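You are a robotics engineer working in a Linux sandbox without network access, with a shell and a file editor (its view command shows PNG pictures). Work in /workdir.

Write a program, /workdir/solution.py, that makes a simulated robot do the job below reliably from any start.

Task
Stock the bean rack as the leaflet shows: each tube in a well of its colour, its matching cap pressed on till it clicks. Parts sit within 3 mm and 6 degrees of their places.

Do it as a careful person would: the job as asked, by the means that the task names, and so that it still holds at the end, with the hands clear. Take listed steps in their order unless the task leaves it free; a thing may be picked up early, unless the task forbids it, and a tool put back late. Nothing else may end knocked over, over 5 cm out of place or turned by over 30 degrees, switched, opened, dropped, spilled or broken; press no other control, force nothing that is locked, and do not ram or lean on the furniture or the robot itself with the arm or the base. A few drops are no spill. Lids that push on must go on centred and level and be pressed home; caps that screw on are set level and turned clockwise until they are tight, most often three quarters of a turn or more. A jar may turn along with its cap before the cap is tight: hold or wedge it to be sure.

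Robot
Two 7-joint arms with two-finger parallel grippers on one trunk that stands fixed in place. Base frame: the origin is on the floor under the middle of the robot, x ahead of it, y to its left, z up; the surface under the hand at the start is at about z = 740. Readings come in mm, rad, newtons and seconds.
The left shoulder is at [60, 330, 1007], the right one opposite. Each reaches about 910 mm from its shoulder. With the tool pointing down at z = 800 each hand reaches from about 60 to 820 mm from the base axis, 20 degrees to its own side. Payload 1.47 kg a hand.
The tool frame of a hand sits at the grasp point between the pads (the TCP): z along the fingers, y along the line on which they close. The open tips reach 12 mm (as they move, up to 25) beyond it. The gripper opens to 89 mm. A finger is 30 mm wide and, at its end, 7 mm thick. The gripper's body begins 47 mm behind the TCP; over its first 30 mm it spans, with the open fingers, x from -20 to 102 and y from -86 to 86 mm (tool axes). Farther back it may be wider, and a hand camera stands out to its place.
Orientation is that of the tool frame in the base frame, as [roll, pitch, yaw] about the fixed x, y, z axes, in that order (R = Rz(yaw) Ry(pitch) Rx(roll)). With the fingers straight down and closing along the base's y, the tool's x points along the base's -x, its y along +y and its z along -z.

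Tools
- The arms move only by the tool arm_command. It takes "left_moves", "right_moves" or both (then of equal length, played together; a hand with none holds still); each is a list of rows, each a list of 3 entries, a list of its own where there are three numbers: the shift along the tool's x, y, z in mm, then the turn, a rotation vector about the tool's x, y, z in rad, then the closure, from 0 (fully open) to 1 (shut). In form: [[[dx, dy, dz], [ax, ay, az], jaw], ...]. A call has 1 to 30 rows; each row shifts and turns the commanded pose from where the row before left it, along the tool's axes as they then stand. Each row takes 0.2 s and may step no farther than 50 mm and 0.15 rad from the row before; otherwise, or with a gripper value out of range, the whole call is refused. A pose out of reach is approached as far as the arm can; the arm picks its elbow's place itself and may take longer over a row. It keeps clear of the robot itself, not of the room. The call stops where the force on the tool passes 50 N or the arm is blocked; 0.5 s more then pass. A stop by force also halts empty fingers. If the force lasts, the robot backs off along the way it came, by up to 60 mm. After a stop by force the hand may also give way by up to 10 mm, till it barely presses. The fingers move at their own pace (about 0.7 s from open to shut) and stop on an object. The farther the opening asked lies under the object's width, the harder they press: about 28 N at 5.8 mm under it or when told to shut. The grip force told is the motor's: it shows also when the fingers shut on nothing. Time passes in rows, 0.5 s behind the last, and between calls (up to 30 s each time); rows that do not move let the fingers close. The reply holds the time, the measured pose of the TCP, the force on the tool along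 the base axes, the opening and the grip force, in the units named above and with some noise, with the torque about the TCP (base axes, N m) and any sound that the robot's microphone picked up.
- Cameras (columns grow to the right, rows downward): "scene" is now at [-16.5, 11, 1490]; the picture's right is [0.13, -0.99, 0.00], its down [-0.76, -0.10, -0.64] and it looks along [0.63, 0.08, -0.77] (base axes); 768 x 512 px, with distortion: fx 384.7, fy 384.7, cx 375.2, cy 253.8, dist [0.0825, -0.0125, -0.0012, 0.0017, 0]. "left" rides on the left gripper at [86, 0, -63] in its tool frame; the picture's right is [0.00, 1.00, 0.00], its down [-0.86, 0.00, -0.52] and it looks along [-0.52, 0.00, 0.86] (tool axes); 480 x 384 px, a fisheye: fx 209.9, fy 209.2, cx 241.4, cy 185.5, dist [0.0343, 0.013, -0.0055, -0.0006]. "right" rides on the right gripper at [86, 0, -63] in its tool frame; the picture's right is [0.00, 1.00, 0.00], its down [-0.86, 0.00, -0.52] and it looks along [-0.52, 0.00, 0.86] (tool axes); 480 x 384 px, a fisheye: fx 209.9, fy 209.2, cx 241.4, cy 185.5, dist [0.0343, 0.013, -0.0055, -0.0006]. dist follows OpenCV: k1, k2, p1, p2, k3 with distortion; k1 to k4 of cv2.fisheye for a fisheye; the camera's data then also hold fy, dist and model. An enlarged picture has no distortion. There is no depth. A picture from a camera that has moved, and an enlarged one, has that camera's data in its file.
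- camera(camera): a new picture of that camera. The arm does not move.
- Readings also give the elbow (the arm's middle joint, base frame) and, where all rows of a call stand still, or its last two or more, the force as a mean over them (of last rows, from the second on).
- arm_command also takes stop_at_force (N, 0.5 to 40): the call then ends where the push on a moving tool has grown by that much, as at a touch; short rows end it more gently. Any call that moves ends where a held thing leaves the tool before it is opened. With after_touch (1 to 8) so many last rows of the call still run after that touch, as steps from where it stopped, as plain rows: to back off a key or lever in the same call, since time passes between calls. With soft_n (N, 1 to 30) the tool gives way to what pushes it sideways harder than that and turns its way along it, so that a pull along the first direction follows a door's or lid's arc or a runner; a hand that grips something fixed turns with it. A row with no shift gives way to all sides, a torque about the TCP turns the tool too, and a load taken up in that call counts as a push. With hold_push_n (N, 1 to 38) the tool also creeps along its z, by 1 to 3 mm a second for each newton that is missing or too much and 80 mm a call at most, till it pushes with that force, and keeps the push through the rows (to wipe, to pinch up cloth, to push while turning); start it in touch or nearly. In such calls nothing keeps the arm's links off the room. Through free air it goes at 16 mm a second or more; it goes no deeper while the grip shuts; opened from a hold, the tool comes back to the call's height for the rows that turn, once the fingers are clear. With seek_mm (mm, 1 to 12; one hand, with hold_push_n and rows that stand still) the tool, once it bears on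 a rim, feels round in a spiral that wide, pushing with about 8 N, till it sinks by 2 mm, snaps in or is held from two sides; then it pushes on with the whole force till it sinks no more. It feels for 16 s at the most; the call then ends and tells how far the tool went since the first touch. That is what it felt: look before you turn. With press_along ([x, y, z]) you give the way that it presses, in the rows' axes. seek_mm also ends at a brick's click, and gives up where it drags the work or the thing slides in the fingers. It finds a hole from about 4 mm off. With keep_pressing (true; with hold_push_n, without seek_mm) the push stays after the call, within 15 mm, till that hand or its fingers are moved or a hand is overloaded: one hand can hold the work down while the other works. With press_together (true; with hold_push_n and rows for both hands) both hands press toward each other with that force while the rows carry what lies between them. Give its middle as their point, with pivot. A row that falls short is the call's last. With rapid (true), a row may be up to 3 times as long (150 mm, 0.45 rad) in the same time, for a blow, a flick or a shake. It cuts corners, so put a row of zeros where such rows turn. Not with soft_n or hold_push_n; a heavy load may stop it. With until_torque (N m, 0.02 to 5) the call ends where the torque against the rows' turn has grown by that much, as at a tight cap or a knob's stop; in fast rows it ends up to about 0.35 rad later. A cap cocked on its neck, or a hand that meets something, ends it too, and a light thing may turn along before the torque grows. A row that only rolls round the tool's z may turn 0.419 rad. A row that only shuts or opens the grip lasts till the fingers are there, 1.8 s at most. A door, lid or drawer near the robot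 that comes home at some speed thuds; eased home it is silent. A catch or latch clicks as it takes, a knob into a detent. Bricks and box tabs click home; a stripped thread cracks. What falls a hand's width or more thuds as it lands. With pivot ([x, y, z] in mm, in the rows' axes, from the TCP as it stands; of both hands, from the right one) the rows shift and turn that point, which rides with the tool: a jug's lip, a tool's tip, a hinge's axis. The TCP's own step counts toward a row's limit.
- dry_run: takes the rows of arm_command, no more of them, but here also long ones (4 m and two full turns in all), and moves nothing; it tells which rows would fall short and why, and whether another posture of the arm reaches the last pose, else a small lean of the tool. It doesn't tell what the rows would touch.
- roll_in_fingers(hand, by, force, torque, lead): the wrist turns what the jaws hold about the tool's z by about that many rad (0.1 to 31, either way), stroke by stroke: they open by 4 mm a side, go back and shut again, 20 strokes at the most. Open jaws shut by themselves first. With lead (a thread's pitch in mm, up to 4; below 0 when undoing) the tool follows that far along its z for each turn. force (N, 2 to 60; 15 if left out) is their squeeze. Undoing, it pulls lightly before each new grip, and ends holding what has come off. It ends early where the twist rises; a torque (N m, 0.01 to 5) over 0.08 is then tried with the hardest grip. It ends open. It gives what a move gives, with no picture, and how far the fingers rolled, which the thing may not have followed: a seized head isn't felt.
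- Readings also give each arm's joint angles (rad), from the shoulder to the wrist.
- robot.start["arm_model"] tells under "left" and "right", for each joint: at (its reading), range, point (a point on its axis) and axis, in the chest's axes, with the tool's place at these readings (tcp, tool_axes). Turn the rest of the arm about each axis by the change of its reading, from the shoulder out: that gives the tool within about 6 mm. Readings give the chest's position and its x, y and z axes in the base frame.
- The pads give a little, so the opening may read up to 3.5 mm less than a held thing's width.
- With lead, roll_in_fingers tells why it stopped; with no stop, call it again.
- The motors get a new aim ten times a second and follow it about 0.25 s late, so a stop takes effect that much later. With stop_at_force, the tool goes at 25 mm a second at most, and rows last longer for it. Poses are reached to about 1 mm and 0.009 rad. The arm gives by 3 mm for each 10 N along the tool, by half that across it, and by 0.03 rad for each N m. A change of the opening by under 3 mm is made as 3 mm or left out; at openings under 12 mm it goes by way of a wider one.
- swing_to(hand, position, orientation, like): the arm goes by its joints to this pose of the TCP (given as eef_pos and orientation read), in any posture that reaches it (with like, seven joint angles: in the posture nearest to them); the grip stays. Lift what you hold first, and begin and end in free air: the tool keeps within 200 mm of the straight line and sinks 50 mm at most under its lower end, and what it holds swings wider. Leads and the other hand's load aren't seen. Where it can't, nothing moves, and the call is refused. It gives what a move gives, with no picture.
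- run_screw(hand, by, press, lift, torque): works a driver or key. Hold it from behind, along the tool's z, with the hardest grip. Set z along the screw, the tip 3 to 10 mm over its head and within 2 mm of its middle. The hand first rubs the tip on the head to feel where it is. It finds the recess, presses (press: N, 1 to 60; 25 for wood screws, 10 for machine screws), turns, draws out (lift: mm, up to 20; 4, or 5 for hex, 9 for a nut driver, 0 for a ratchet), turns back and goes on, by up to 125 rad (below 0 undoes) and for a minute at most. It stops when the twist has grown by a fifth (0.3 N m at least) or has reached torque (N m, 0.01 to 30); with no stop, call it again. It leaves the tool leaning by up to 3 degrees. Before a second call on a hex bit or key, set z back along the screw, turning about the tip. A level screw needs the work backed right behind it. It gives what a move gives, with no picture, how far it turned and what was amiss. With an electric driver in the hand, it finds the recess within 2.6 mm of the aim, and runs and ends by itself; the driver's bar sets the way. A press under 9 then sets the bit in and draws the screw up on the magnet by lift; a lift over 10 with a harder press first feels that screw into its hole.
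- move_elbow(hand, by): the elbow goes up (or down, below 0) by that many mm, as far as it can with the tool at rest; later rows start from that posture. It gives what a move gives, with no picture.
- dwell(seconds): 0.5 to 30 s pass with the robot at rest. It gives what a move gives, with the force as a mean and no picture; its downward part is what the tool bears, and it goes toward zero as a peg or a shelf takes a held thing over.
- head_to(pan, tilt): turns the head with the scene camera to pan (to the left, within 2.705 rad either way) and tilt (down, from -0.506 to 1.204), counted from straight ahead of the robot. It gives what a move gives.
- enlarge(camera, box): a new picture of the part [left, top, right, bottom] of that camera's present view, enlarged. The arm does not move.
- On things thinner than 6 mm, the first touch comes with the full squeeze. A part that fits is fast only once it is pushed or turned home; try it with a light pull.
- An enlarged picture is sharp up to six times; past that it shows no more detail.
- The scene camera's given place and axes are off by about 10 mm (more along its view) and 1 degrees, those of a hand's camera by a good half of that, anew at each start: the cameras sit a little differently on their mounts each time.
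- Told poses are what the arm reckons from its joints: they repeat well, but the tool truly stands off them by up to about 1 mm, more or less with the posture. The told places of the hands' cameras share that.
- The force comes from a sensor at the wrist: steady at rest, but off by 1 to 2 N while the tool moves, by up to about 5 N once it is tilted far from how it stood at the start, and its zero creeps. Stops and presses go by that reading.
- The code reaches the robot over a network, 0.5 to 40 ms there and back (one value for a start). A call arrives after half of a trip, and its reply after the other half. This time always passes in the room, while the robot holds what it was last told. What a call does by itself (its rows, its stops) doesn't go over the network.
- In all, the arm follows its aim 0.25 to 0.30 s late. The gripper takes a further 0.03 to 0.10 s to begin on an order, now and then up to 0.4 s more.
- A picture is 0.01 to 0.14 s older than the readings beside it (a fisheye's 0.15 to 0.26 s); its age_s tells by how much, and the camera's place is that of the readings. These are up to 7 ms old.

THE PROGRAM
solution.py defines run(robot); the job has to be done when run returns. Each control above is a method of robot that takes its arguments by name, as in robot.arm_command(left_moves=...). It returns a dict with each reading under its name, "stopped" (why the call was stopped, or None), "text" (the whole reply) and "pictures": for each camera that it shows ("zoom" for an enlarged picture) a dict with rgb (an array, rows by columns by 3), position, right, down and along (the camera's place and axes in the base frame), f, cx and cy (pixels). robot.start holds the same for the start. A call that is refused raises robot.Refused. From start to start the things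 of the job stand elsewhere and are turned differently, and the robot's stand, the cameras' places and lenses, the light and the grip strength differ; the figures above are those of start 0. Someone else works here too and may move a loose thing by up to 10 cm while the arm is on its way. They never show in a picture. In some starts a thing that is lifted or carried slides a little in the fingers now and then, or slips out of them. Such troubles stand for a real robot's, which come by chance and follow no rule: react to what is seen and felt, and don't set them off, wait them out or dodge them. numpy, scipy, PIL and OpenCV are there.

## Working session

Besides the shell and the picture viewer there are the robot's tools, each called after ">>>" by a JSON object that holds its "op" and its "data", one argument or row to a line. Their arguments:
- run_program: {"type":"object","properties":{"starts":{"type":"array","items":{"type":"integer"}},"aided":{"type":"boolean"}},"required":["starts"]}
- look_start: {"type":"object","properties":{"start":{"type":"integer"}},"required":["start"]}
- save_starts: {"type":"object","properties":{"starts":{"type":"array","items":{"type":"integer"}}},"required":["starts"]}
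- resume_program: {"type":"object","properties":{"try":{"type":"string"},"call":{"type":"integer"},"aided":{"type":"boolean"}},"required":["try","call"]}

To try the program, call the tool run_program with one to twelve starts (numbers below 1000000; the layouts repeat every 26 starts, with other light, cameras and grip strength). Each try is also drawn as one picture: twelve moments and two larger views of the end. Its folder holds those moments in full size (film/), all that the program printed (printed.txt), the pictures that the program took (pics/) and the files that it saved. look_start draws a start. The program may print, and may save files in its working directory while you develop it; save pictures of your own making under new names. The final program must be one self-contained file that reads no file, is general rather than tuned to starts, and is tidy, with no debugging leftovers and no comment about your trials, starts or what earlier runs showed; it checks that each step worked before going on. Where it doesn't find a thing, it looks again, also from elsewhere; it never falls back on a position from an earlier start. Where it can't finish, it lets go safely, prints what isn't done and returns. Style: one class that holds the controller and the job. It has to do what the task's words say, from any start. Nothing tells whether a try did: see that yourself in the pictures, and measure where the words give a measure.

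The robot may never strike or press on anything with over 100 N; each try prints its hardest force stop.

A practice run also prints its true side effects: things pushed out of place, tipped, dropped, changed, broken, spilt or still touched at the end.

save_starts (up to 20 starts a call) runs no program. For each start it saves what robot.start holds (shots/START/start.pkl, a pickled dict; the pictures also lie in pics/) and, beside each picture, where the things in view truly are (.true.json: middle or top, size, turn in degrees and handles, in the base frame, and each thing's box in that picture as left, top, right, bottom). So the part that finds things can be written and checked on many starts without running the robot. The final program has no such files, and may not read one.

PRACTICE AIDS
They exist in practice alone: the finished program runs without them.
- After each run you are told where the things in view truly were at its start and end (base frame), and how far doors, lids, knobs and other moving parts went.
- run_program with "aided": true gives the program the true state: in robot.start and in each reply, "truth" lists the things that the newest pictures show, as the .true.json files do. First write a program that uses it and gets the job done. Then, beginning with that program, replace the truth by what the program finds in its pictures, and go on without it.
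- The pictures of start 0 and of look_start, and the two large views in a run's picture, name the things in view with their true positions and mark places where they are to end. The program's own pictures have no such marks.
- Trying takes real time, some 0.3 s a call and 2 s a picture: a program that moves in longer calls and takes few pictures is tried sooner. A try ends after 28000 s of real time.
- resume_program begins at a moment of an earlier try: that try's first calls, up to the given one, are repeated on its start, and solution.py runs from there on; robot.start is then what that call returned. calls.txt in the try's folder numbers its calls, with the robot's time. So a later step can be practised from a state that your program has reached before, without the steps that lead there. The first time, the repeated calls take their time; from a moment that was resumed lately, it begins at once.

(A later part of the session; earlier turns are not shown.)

```bash
cd /workdir; cat dev/collect4.py | sed -n 60,200p; cat dev/o2.py; ls pics | head; ls runs/003_start0 runs/003_start0/pics
```

```text
def project(p,P):
    R=np.c_[p['right'],p['down'],p['along']]; X=(np.atleast_2d(P)-p['position'])@R
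    import cv2
    x=X[:,:2]/X[:,2:]
    K=np.array([[p['f'],0,p['cx']],[0,p.get('fy',p['f']),p['cy']],[0,0,1]])
    if p.get('model')=='fisheye': return cv2.fisheye.distortPoints(x[None],K,np.array(p['dist']))[0]
    return cv2.projectPoints(X,np.zeros(3),np.zeros(3),K,np.array(p.get('dist',np.zeros(5))))[0][:,0]
def zoomat(b,cam,p,P,tag):
    uv=project(p,P); h,w=p['rgb'].shape[:2]
    lo=np.clip(uv.min(0),0,[w,h]); hi=np.clip(uv.max(0),0,[w,h])
    return b.zoom(cam,[int(lo[0]),int(lo[1]),int(hi[0]),int(hi[1])],tag)
def ring(c,r):
    a=np.linspace(0,6.28,16); return np.array(c)+np.c_[np.cos(a)*r,np.sin(a)*r,0*a]
def gocam(b,h,cam,yaw,tilt):
    R=tool(yaw,tilt); p=np.array(cam)-R@np.array([86,0,-63.])
    rows=b.rows(h,p,R,50)
    rows+= [[[0,0,0],[0,0,0],b.jaw[h]]]*2
    for i in range(0,len(rows),30):
        r=b.call('arm_command',**{h+'_moves':rows[i:i+30]})
    print(h,p,'err',b.pose(h)[0]-p,r['stopped'],b.st[h+'_joint angles'],'%.1f'%b.dt)
import sys
def lookpose(cam,target,yaw,up=16):
    R0=tool(yaw); d0=R0@np.array([-np.sin(np.radians(up)),0,np.cos(np.radians(up))])
    d=np.array(target,float)-cam; d/=np.linalg.norm(d)
    w=np.cross(d0,d); w=w/np.linalg.norm(w)*np.arccos(d0@d)
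    R=Rot.from_rotvec(w).as_matrix()@R0
    return np.array(cam)-R@np.array([86,0,-63.]),R
def go(b,h,p,R):
    rows=b.rows(h,p,R,50)+[[[0,0,0],[0,0,0],b.jaw[h]]]*2
    for i in range(0,len(rows),30):
        r=b.call('arm_command',**{h+'_moves':rows[i:i+30]})
    print(h,p,'err',b.pose(h)[0]-p,r['stopped'],b.st[h+'_joint angles'],'%.1f'%b.dt)
def zoom2(b,h,P,tag,scene=None):
    import cv2
    p=dict(b.r.start['pictures'][h]) if scene is None else scene
    if scene is None:
        t,R=b.pose(h); p['position']=t+R@np.array([86,0,-63.]); p['right']=R[:,1]; p['down']=R@np.array([-.857,0,-.515]); p['along']=R@np.array([-.515,0,.857])
    Rc=np.c_[p['right'],p['down'],p['along']]; X=(P-p['position'])@Rc; x=X[:,:2]/X[:,2:]
    lo,hi=np.clip(x.min(0),-1.2,1.2),np.clip(x.max(0),-1.2,1.2); g=np.stack(np.meshgrid(*np.linspace(lo,hi,9).T),-1)
    uv=project(p,np.c_[g.reshape(-1,2),np.ones(81)]@Rc.T+p['position']).reshape(9,9,2)
    H,W=p['rgb'].shape[:2]
    box=np.clip([uv[:,0,0].max(),uv[0,:,1].max(),uv[:,-1,0].min(),uv[-1,:,1].min()],0,[W,H,W,H])
    return b.zoom(h,[float(a) for a in box],tag)
def run(robot):
    sys.stdout=open('out.txt','w',buffering=1)
    b=B(robot)
    T={}
    for t in robot.start['truth']: T.setdefault(t['name'],[]).append(t['centre'])
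    rack=np.array(T['tube rack'][0])
    park={'left':([330,520,1030],0.6),'right':([330,-520,1030],-0.6)}
    for h in park:
        b.swing(h,park[h][0],tool(park[h][1]),like=[-0.6,-0.5,0,2.3,0,1.3,0])
    b.call('dwell',seconds=0.5)
    p=b.pic('scene','scene')
    zones={'left':np.mean(T['bean tube'],0),'right':np.mean(T['tube cap'],0)}
    for k in zones: zones[k][2]=775
    zoom2(b,'scene',ring(rack,170),'scene_rack',p)
    zoom2(b,'scene',ring(zones['left'],300),'scene_left',p)
    zoom2(b,'scene',ring(zones['right'],280),'scene_right',p)
    for h,s in (('left',1),('right',-1)):
        z=zones[h]
        for i,(dx,dy) in enumerate([(-60,250),(-110,-230)]):
            cam=np.array([min(z[0]+dx,620),z[1]+dy*s,1100])
            yaw=np.arctan2(cam[1]-330*s,cam[0]-60)*0.7
            go(b,h,*lookpose(cam,z,yaw))
            zoom2(b,h,ring(z,240 if h=='left' else 220),f'zone_{h}_{i}')
        az=np.arctan2(rack[1]-330*s,rack[0]-60)
        for i,(dyaw,off) in enumerate([(1.2*s,(-60,130,290)),(0,(-130,0,190)),(-1.2*s,(-90,-110,260)),(0,(-60,140,340))]):
            cam=rack+np.array(off)*[1,s,1]
            go(b,h,*lookpose(cam,rack,az+dyaw))
            zoom2(b,h,ring(rack,125),f'rack_{h}_{i}')
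        go(b,h,np.array(park[h][0]),tool(park[h][1]))
    b.save()
    ray=np.array([450,0,950.])-robot.start['pictures']['scene']['position']; ray[1]=0; ray/=np.linalg.norm(ray)
    z=np.array([0,-1.,0])
    for k,x in enumerate([-ray,np.cross(-ray,z)*np.sign(np.cross(-ray,z)[2])]):
        R=np.c_[x,np.cross(z,x),z]
        b.move('left',[450,-20,950],R)
        for j in (0,0.6):
            b.grip('left',j); b.call('dwell',seconds=.5)
            sp=b.pic('scene')
            if j==0: zoom2(b,'scene',np.array([[450+a,y,950-a] for a in (-90,90) for y in (-60,370)]),f'grip{k}_{j}',sp)
            zoom2(b,'scene',np.array([[450+a,y,950-a] for a in (-45,45) for y in (-55,130)]),f'fing{k}_{j}',sp)
    b.save()
from o1 import *
KIND={'bean tube':'tube','tube cap':'cap','bean mister':'mister','dosing funnel':'funnel'}
def cmp(p,T):
    c=p.base+p.axis*SHAPES[p.kind].height/2
    cand=[t for t in T if KIND.get(t['name'])==p.kind]
    if not cand: return 99,None,c
    t=min(cand,key=lambda t:np.linalg.norm(c-t['centre']))
    return np.linalg.norm(c-t['centre']),t,c
if __name__=='__main__':
  for s in map(int,sys.argv[1:]):
    J,V=setup(s,False); T=truth(s); ims=[]
    for h in SIDE:
        views=[V[f'scene_{h}'],V[f'zone_{h}_0'],V[f'zone_{h}_1']]
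        t=time.time(); J.find_parts(views); print(s,h,len(J.loose),'%.1fs'%(time.time()-t))
        I=[show(v) for v in views]
        for p in J.loose:
            for v,im in zip(views,I): draw(J,v,im,p)
        ims+=I
    for p in J.loose:
        d,t,c=cmp(p,T); tilt=np.degrees(angle_between(p.axis,UP))
        if d>2.0 or abs(tilt-t['tilt'])>3 or p.support<.6 or p.kind=='funnel':
            print('  %-12s'%J.name(p),c.round(),'tilt %3.0f'%tilt,'score %5.0f'%p.score,'sh',p.shares,('OK %.1f tilt %s'%(d,t['tilt'])) if d<12 else '')
    for t in T:
        if t['name'] in KIND and not any(cmp(p,[t])[0]<12 for p in J.loose): print('  MISSED',t['name'],t['centre'],t['tilt'])
    mont(ims,cols=3,out=f'/tmp/m{s}.png')
runs/003_start0:
calls.txt
film
film.png
pics
printed.txt
solution.py

runs/003_start0/pics:
000_left.json
000_left.png
000_right.json
000_right.png
000_scene.json
000_scene.png
001_zoom.json
001_zoom.png
002_zoom.json
002_zoom.png
003_zoom.json
003_zoom.png
004_zoom.json
004_zoom.png
005_zoom.json
005_zoom.png
006_zoom.json
006_zoom.png
007_zoom.json
007_zoom.png
008_zoom.json
008_zoom.png
009_left.json
009_left.png
```

View /workdir/runs/003_start0/pics/001_zoom.png

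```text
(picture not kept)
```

```bash
cd /workdir; cat runs/010_start26/out.txt | cut -c1-200 | sed -n 1,140p | grep -v "^  fine" | cut -c1-130; cat runs/009_start0/out.txt | cut -c1-150 | head -70
```

```text
/workdir/runs/010_start26
swing left [330.3, 520.8, 1030.3] [-0.581, -0.508, -0.026, 2.334, -0.014, 1.314, 0.002] None 2.5s
swing right [330.2, -520.4, 1030.3] [-0.611, -0.51, -0.003, 2.335, 0.0, 1.314, -0.009] None 2.4s
grip 0.5 44.3 0.0
swing left [498.9, 228.1, 950.5] [0.183, -0.045, 0.044, 2.142, 0.003, 1.045, 0.087] None 1.7s
grip 1 29.6 28.3
swing left [464.8, 18.1, 950.2] [0.845, 0.154, -0.201, 1.908, 0.038, 1.082, 0.49] None 2.0s
   truth [464.0, 18.0, 841.0] 1 [792.0, 890.0]
down[1.5, 0] t 25.4 p [465.   18.5 883. ] F [-0.6, 0.9, -0.2] w 29.6 | stopped in row 5 (left hand): the force on the tool changed
seek t 29.3 p [465.   19.1 866.4] F [-0.3, 0.6, 0.4] w 29.6 | stopped in row 3 (left hand): it sank and bears again, or is held fr
   truth [465.0, 19.0, 817.0] 0 [768.0, 866.0]
  up [465.   19.2 892.3]
down[2.5, 0] t 33.5 p [467.1  18.2 884. ] F [-0.1, 0.4, -0.2] w 29.6 | stopped in row 5 (left hand): the force on the tool changed
seek t 37.2 p [466.2  19.6 866.5] F [0.0, 0.2, -0.4] w 29.6 | stopped in row 3 (left hand): it sank and bears again, or is held fr
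   truth [465.0, 19.0, 817.0] 1 [768.0, 867.0]
  up [465.9  19.4 892. ]
down[3.5, 0] t 40.7 p [467.6  18.7 882.6] F [-0.7, 0.4, -0.4] w 29.6 | stopped in row 5 (left hand): the force on the tool changed
seek t 44.1 p [466.5  18.4 866.4] F [0.1, 0.5, 0.3] w 29.6 | stopped in row 3 (left hand): it sank and bears again, or is held fro
   truth [466.0, 18.0, 817.0] 1 [768.0, 867.0]
  up [466.5  18.8 891.9]
down[0, 2.5] t 50.5 p [464.9  20.3 867.7] F [0.8, -2.0, -0.5] w 29.6 | stopped in row 12 (left hand): the force on the tool change
  up [464.2  21.6 892.3]
down[0, -2.5] t 54.5 p [465.   15.5 884.4] F [-0.3, 0.8, 0.4] w 29.6 | stopped in row 5 (left hand): the force on the tool changed
seek t 61.0 p [467.2  19.9 866.5] F [0.0, 0.8, 0.0] w 29.6 | stopped in row 3 (left hand): it sank and bears again, or is held fro
   truth [466.0, 19.0, 817.0] 2 [768.0, 867.0]
  up [466.8  19.8 892.3]
down[-2.5, 0] t 64.5 p [462.3  18.3 884. ] F [0.1, 0.4, -0.3] w 29.6 | stopped in row 5 (left hand): the force on the tool changed
seek t 81.1 p [467.5  20.5 866.4] F [0.0, 0.4, 0.0] w 29.6 | stopped in row 3 (left hand): it sank and bears again, or is held fro
   truth [466.0, 19.0, 818.0] 3 [768.0, 868.0]
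  up [466.9  19.6 892.2]
down[-5, 0] t 85.4 p [459.3  19.1 883.6] F [0.2, 0.5, 0.4] w 29.6 | stopped in row 5 (left hand): the force on the tool changed by
seek t 97.3 p [452.7  10.4 883.7] F [0.9, -1.4, 5.7] w 29.6 | None | ['the left tool went since the first touch: [-7.1, -8.4, 0.1]
   truth [453.0, 9.0, 835.0] 1 [786.0, 885.0]
  up [451.3  13.6 886.5]
down t 103.2 p [465.3  18.7 882. ] F [0.8, 1.2, 0.0] w 29.6 | stopped in row 6 (left hand): the force on the tool changed by as mu
grip 0.55 40.3 0.1
   truth [465.0, 18.0, 817.0] 2 [768.0, 867.0]
swing left [330.3, 519.5, 1030.1] [-0.586, -0.506, -0.021, 2.332, -0.01, 1.318, -0.005] None 2.4s
grip 0.48 46.0 0.0
swing right [540.1, -331.9, 880.2] [0.002, 0.14, -0.005, 2.136, 0.0, 0.866, -0.002] None 1.1s
grip 1 35.9 27.7
swing right [464.4, 19.0, 949.8] [0.888, 0.234, -0.194, 1.805, 0.047, 1.11, 0.677] None 1.9s
   truth [466.0, 17.0, 880.0] 0 [872.0, 889.0]
down[0, 0] t 124.7 p [465.2  18.8 893.7] F [0.1, 0.3, -0.3] w 35.9 | stopped in row 5 (right hand): the force on the tool changed 
   truth [466.0, 18.0, 874.0] 0 [866.0, 883.0]
seek t 142.9 p [461.6  15.8 882.8] F [0.5, 1.6, 4.6] w 35.9 | None | ['the right tool went since the first touch: [-3.3, -3.5, 0.6
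   truth [463.0, 15.0, 864.0] 0 [855.0, 872.0]
  up [460.2  14.4 898. ]
   truth [464.0, 19.0, 817.0] 0 [768.0, 866.0]
down[1.5, 0] t 148.6 p [466.4  19.3 893.7] F [-0.1, 0.0, 0.0] w 35.9 | stopped in row 5 (right hand): the force on the tool change
   truth [467.0, 19.0, 874.0] 1 [866.0, 883.0]
seek t 156.1 p [467.4  16.4 883.2] F [0.1, 0.3, 0.6] w 35.9 | stopped in row 3 (right hand): it sank and bears again, or is held f
   truth [468.0, 16.0, 864.0] 5 [854.0, 874.0]
  up [467.5  16.1 902.1]
   truth [464.0, 19.0, 817.0] 0 [768.0, 866.0]
down[2.5, 0] t 161.9 p [467.7  19.3 892.9] F [0.1, 0.5, -0.2] w 35.9 | stopped in row 6 (right hand): the force on the tool change
   truth [469.0, 19.0, 874.0] 5 [863.0, 884.0]
seek t 180.0 p [463.4  19.7 884.8] F [0.1, 0.3, 0.5] w 35.9 | stopped in row 3 (right hand): it sank and bears again, or is held f
   truth [465.0, 19.0, 866.0] 6 [855.0, 876.0]
  up [463.3  19.9 902.3]
   truth [464.0, 20.0, 817.0] 0 [768.0, 866.0]
down[3.5, 0] t 184.4 p [468.   18.9 892.5] F [-0.1, 0.3, 0.5] w 35.9 | stopped in row 6 (right hand): the force on the tool change
   truth [469.0, 19.0, 873.0] 6 [863.0, 884.0]
seek t 201.5 p [463.1  18.2 892.5] F [-0.1, 1.0, 4.5] w 35.9 | None | ['the right tool went since the first touch: [-5.4, -0.7, 0.
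   truth [464.0, 18.0, 873.0] 6 [862.0, 884.0]
  up [461.8  16.8 898.7]
   truth [465.0, 19.0, 817.0] 0 [768.0, 866.0]
down[0, 2.5] t 207.9 p [464.8  21.2 885.4] F [0.0, 0.5, -0.1] w 35.9 | stopped in row 8 (right hand): the force on the tool change
   truth [466.0, 21.0, 866.0] 6 [856.0, 877.0]
  up [464.3  20.9 902.2]
   truth [464.0, 19.0, 817.0] 0 [768.0, 866.0]
down[0, -2.5] t 213.6 p [464.9  16.7 894. ] F [-0.1, 0.5, 0.2] w 35.9 | stopped in row 5 (right hand): the force on the tool chang
   truth [466.0, 16.0, 875.0] 6 [864.0, 886.0]
seek t 230.8 p [460.8  14.1 894.7] F [1.4, 1.4, 4.7] w 35.9 | None | ['the right tool went since the first touch: [-4.7, -3.1, 1.1
   truth [462.0, 14.0, 876.0] 6 [865.0, 887.0]
  up [459.1  12.5 898.7]
   truth [465.0, 19.0, 817.0] 0 [768.0, 866.0]
down[-2.5, 0] t 235.1 p [462.7  19.  884.5] F [0.6, 0.0, 0.3] w 35.9 | stopped in row 10 (right hand): the force on the tool chang
   truth [464.0, 19.0, 866.0] 6 [855.0, 876.0]
  up [462.4  18.8 902.6]
   truth [464.0, 19.0, 817.0] 0 [768.0, 866.0]
down[-5, 0] t 239.9 p [460.5  18.9 895.4] F [-0.1, 0.3, 0.2] w 35.9 | stopped in row 4 (right hand): the force on the tool changed
   truth [462.0, 18.0, 876.0] 6 [866.0, 887.0]
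seek t 257.1 p [455.6  20.3 896.1] F [1.6, -0.4, 5.6] w 35.9 | None | ['the right tool went since the first touch: [-5.0, 1.6, 0.8
   truth [457.0, 20.0, 877.0] 4 [867.0, 887.0]
  up [453.3  20.4 898.1]
   truth [465.0, 19.0, 817.0] 0 [768.0, 866.0]
down t 261.7 p [465.7  19.3 882.8] F [-0.1, 0.6, 0.9] w 35.9 | stopped in row 11 (right hand): the force on the tool changed by as
grip 0.48 46.0 0.1
   truth [465.0, 19.0, 863.0] 0 [854.0, 871.0]
grip 1 0.0 22.1
tip t 269.3 p [464.9  18.9 896.4] F [0.0, 0.5, 0.3] w 0.0 | stopped in row 6 (right hand): the force on the tool changed by as muc
press t 271.9 p [467.7  23.2 895.2] F [-7.0, -4.4, 36.8] w 0.0 | None | ['heard: snap']
   truth [467.0, 23.0, 862.0] 3 [852.0, 871.0]
press t 274.4 p [467.8  23.2 895.2] F [-7.4, -4.4, 38.2] w 0.0 | None | []
   truth [468.0, 23.0, 862.0] 3 [852.0, 871.0]
dwell t 276.0 p [467.8  23.2 895.2] F [-7.3, -4.5, 38.1] w 0.0 | None | []
up t 276.9 p [464.9  19.2 908.9] F [-0.1, 0.9, -0.5] w 0.0 | None | []
   truth [464.0, 19.0, 862.0] 0 [853.0, 870.0]
t: 276.9
left_eef_pos: [330.7, 519.8, 1029.7]
left_orientation: [-3.142, 0.002, 0.597]
left_ft_force: [0.0, 0.8, 0.4]
left_ft_torque: [-0.13, -0.01, 0.0]
left_grip_width: 40.3
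left_grip_force: 0.2
left_joint angles: [-0.585, -0.506, -0.023, 2.334, -0.01, 1.316, -0.003]
left_elbow: [-20.9, 278.0, 1289.0]
right_eef_pos: [464.9, 19.2, 908.9]
right_orientation: [-3.129, -0.013, -0.005]
right_ft_force: [-0.1, 0.9, -0.5]
right_ft_torque: [-0.13, -0.01, 0.0]
right_grip_width: 0.0
right_grip_force: 22.3
right_joint angles: [0.764, 0.258, -0.058, 1.894, 0.019, 0.974, 0.703]
right_elbow: [152.9, -245.0, 1277.1]
swing left [329.8, 520.0, 1030.0] [-0.62, -0.515, 0.007, 2.34, 0.002, 1.309, -0.016] None 2.3s
swing right [330.0, -520.1, 1029.7] [-0.581, -0.506, -0.026, 2.334, -0.012, 1.318, -0.003] None 2.3s
grip 0.4 52.8 0.1
move left [499. 227. 950.] err [ 0.1  2.  -2.4] [0.006 0.003 0.004] None 1.9s F [0.0, -0.1, -0.1] w 52.8 []
move left [499. 227. 838.] err [ 0.6 -1.1  1.1] [-0.001  0.002  0.004] None 3.1s F [-0.1, -0.1, -0.1] w 52.8 []
grip 1 29.5 26.9
 p [499.6 225.9 839.1] F [0.0, -0.2, 0.0] T [0.03, 0.01, 0.01] w 29.5 26.9 | stop None | ["left joints allow a turn about the tool's z of: [3.84, -2.9
move left [499. 227. 970.] err [-1.   0.2  0.2] [-0.001  0.002  0.   ] None 1.5s F [0.0, -0.2, -0.6] w 29.5 []
move left [464.41  18.48 970.  ] err [ 0.09 -0.88 -1.3 ] [ 0.001 -0.005  0.   ] None 1.9s F [0.0, -0.2, -0.7] w 29.5 []
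move left [464.41  18.48 885.  ] err [-0.51  0.42 -0.4 ] [ 0.004 -0.001  0.   ] None 1.2s F [0.1, -0.2, -0.5] w 29.5 []
 p [464.1  19.1 885.1] F [-0.2, -0.1, -0.5] T [0.02, -0.01, 0.01] w 29.5 28.0 | stop None | []
   truth [463.0, 20.0, 845.0] 1 [796.0, 894.0]
down p [465.3  18.8 857.2] F [0.3, -0.7, 0.3] T [-0.01, 0.0, 0.0] w 29.5 27.4 | stop stopped in row 8 (left hand): the force on the tool changed by as
   truth [464.0, 19.0, 817.0] 1 [768.0, 866.0]
up p [464.6  18.7 860.8] F [0.7, -1.3, -1.1] T [-0.08, -0.05, 0.01] w 29.5 28.2 | stop None | ["left joints allow a turn about the tool's z of: [4.189
side p [465.7  18.8 860.7] F [-0.9, -0.5, -0.5] T [0.01, 0.07, 0.0] w 29.5 27.4 | stop stopped in row 6 (left hand): the force on the tool changed by 
move left [464.6  18.7 860.8] err [0.4 0.3 0.7] [-0.001 -0.005 -0.   ] None 0.9s F [1.0, -1.7, -0.8] w 29.5 []
side p [464.   18.5 861.2] F [0.5, -0.4, -0.3] T [0.0, -0.06, 0.0] w 29.5 28.2 | stop stopped in row 5 (left hand): the force on the tool changed by a
move left [465.   19.  861.5] err [ 0.1  0.1 -0.2] [-0.006  0.008 -0.007] None 1.2s F [0.6, -1.6, -0.3] w 29.5 []
side p [465.1  19.3 861.3] F [0.3, -1.7, -0.2] T [-0.14, -0.03, 0.01] w 29.5 28.4 | stop stopped in row 5 (left hand): the force on the tool changed b
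move left [465.1  19.1 861.3] err [ 0.4 -0.4 -0.2] [0.005 0.001 0.002] None 0.9s F [-0.1, -2.2, -0.5] w 29.5 []
side p [465.3  17.  861.5] F [0.0, 0.9, -0.3] T [0.07, -0.01, 0.0] w 29.5 27.8 | stop stopped in row 9 (left hand): the force on the tool changed by a
move left [465.5  18.7 861.1] err [-0.5 -0.4 -0.1] [-0.004 -0.002  0.002] None 0.9s F [-0.2, 0.0, -0.2] w 29.5 []
down p [465.3  18.4 857. ] F [0.0, 0.0, 0.1] T [0.04, 0.02, 0.01] w 29.5 28.0 | stop stopped in row 4 (left hand): the force on the tool changed by as
grip 0.5 44.4 0.1
   truth [464.0, 19.0, 817.0] 0 [768.0, 866.0]
move left [464.41  18.48 970.  ] err [0.29 0.22 0.9 ] [-0.001  0.002  0.002] None 0.8s F [-0.1, -0.4, 0.0] w 44.4 []
move left [ 330.  520. 1030.] err [ 2.4  0.2 -1.1] [ 0.003 -0.002 -0.008] None 2.4s F [-0.1, -0.1, 0.0] w 44.4 []
grip 0.4 52.8 0.1
move right [ 513. -180.  880.] err [ 0.1 -1.4  0.2] [-0.    -0.004 -0.   ] None 2.0s F [-0.1, 0.1, -0.3] w 52.8 []
move right [ 513. -180.  779.] err [-0.5  0.8  2.5] [-0.006  0.004 -0.002] None 4.9s F [-2.4, -0.5, 5.5] w 53.2 []
grip 1 36.0 28.1
 p [ 514.6 -178.9  783.9] F [-1.2, -0.7, 9.2] T [-0.24, -0.04, -0.04] w 36.0 28.1 | stop None | ["right joints allow a turn about the tool's z of: [3.
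move right [ 513. -180.  930.] err [-1.2 -0.9 -4.9] [ 0.007  0.011 -0.   ] None 4.4s F [0.1, 0.4, -0.3] w 36.0 []
move right [464.41  18.48 930.  ] err [ 1.19 -0.98 -0.3 ] [ 0.002 -0.003 -0.004] None 2.2s F [0.3, 0.1, -0.4] w 36.0 []
move right [464.41  18.48 900.  ] err [-0.31  1.02  0.7 ] [ 0.004 -0.005 -0.002] None 1.1s F [0.3, 0.3, -0.3] w 36.0 []
down p [464.5  18.9 888.3] F [0.0, -0.2, 0.6] T [-0.02, 0.01, 0.0] w 36.0 28.0 | stop stopped in row 8 (right hand): the force on the tool changed by 
   truth [465.0, 20.0, 863.0] 1 [854.0, 872.0]
push6 p [464.7  19.3 888.1] F [-0.7, -1.4, 6.7] T [-0.13, 0.04, 0.0] w 36.0 27.4 | stop None | ["right joints allow a turn about the tool's z of: [2.2
   truth [465.0, 20.0, 863.0] 1 [854.0, 872.0]
push12 p [465.4  19.8 887.8] F [-1.2, -1.9, 12.5] T [-0.14, -0.01, -0.01] w 36.0 28.1 | stop None | ["right joints allow a turn about the tool's z of:
   truth [466.0, 20.0, 863.0] 1 [854.0, 872.0]
push20 p [466.5  21.2 887.2] F [-1.9, -2.2, 19.8] T [-0.12, 0.04, -0.02] w 36.0 27.3 | stop None | ["right joints allow a turn about the tool's z of: 
   truth [467.0, 22.0, 863.0] 2 [853.0, 872.0]
push28 p [467.4  21.3 878.6] F [-2.8, -6.0, 27.3] T [-0.4, 0.12, 0.05] w 35.1 26.1 | stop None | ["right joints allow a turn about the tool's z of: [2
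   truth [467.0, 22.0, 862.0] 2 [852.0, 871.0]
push36 p [468.5  20.9 869.5] F [-2.3, -6.0, 28.5] T [-0.37, 0.05, 0.03] w 35.1 26.6 | stop None | ["right joints allow a turn about the tool's z of: [
   truth [468.0, 21.0, 862.0] 2 [852.0, 871.0]
grip 0.4 52.8 0.1
move right [464.41  18.48 950.  ] err [ -2.71  -2.28 -19.2 ] [0.002 0.019 0.005] None 0.7s F [0.0, 0.2, -0.4] w 52.8 []
   truth [464.0, 19.0, 862.0] 0 [853.0, 870.0]
move right [ 330. -520. 1030.] err [-0.5  1.1 -0.9] [0.004 0.002 0.001] None 2.7s F [0.1, 0.1, -0.2] w 53.2 []
```

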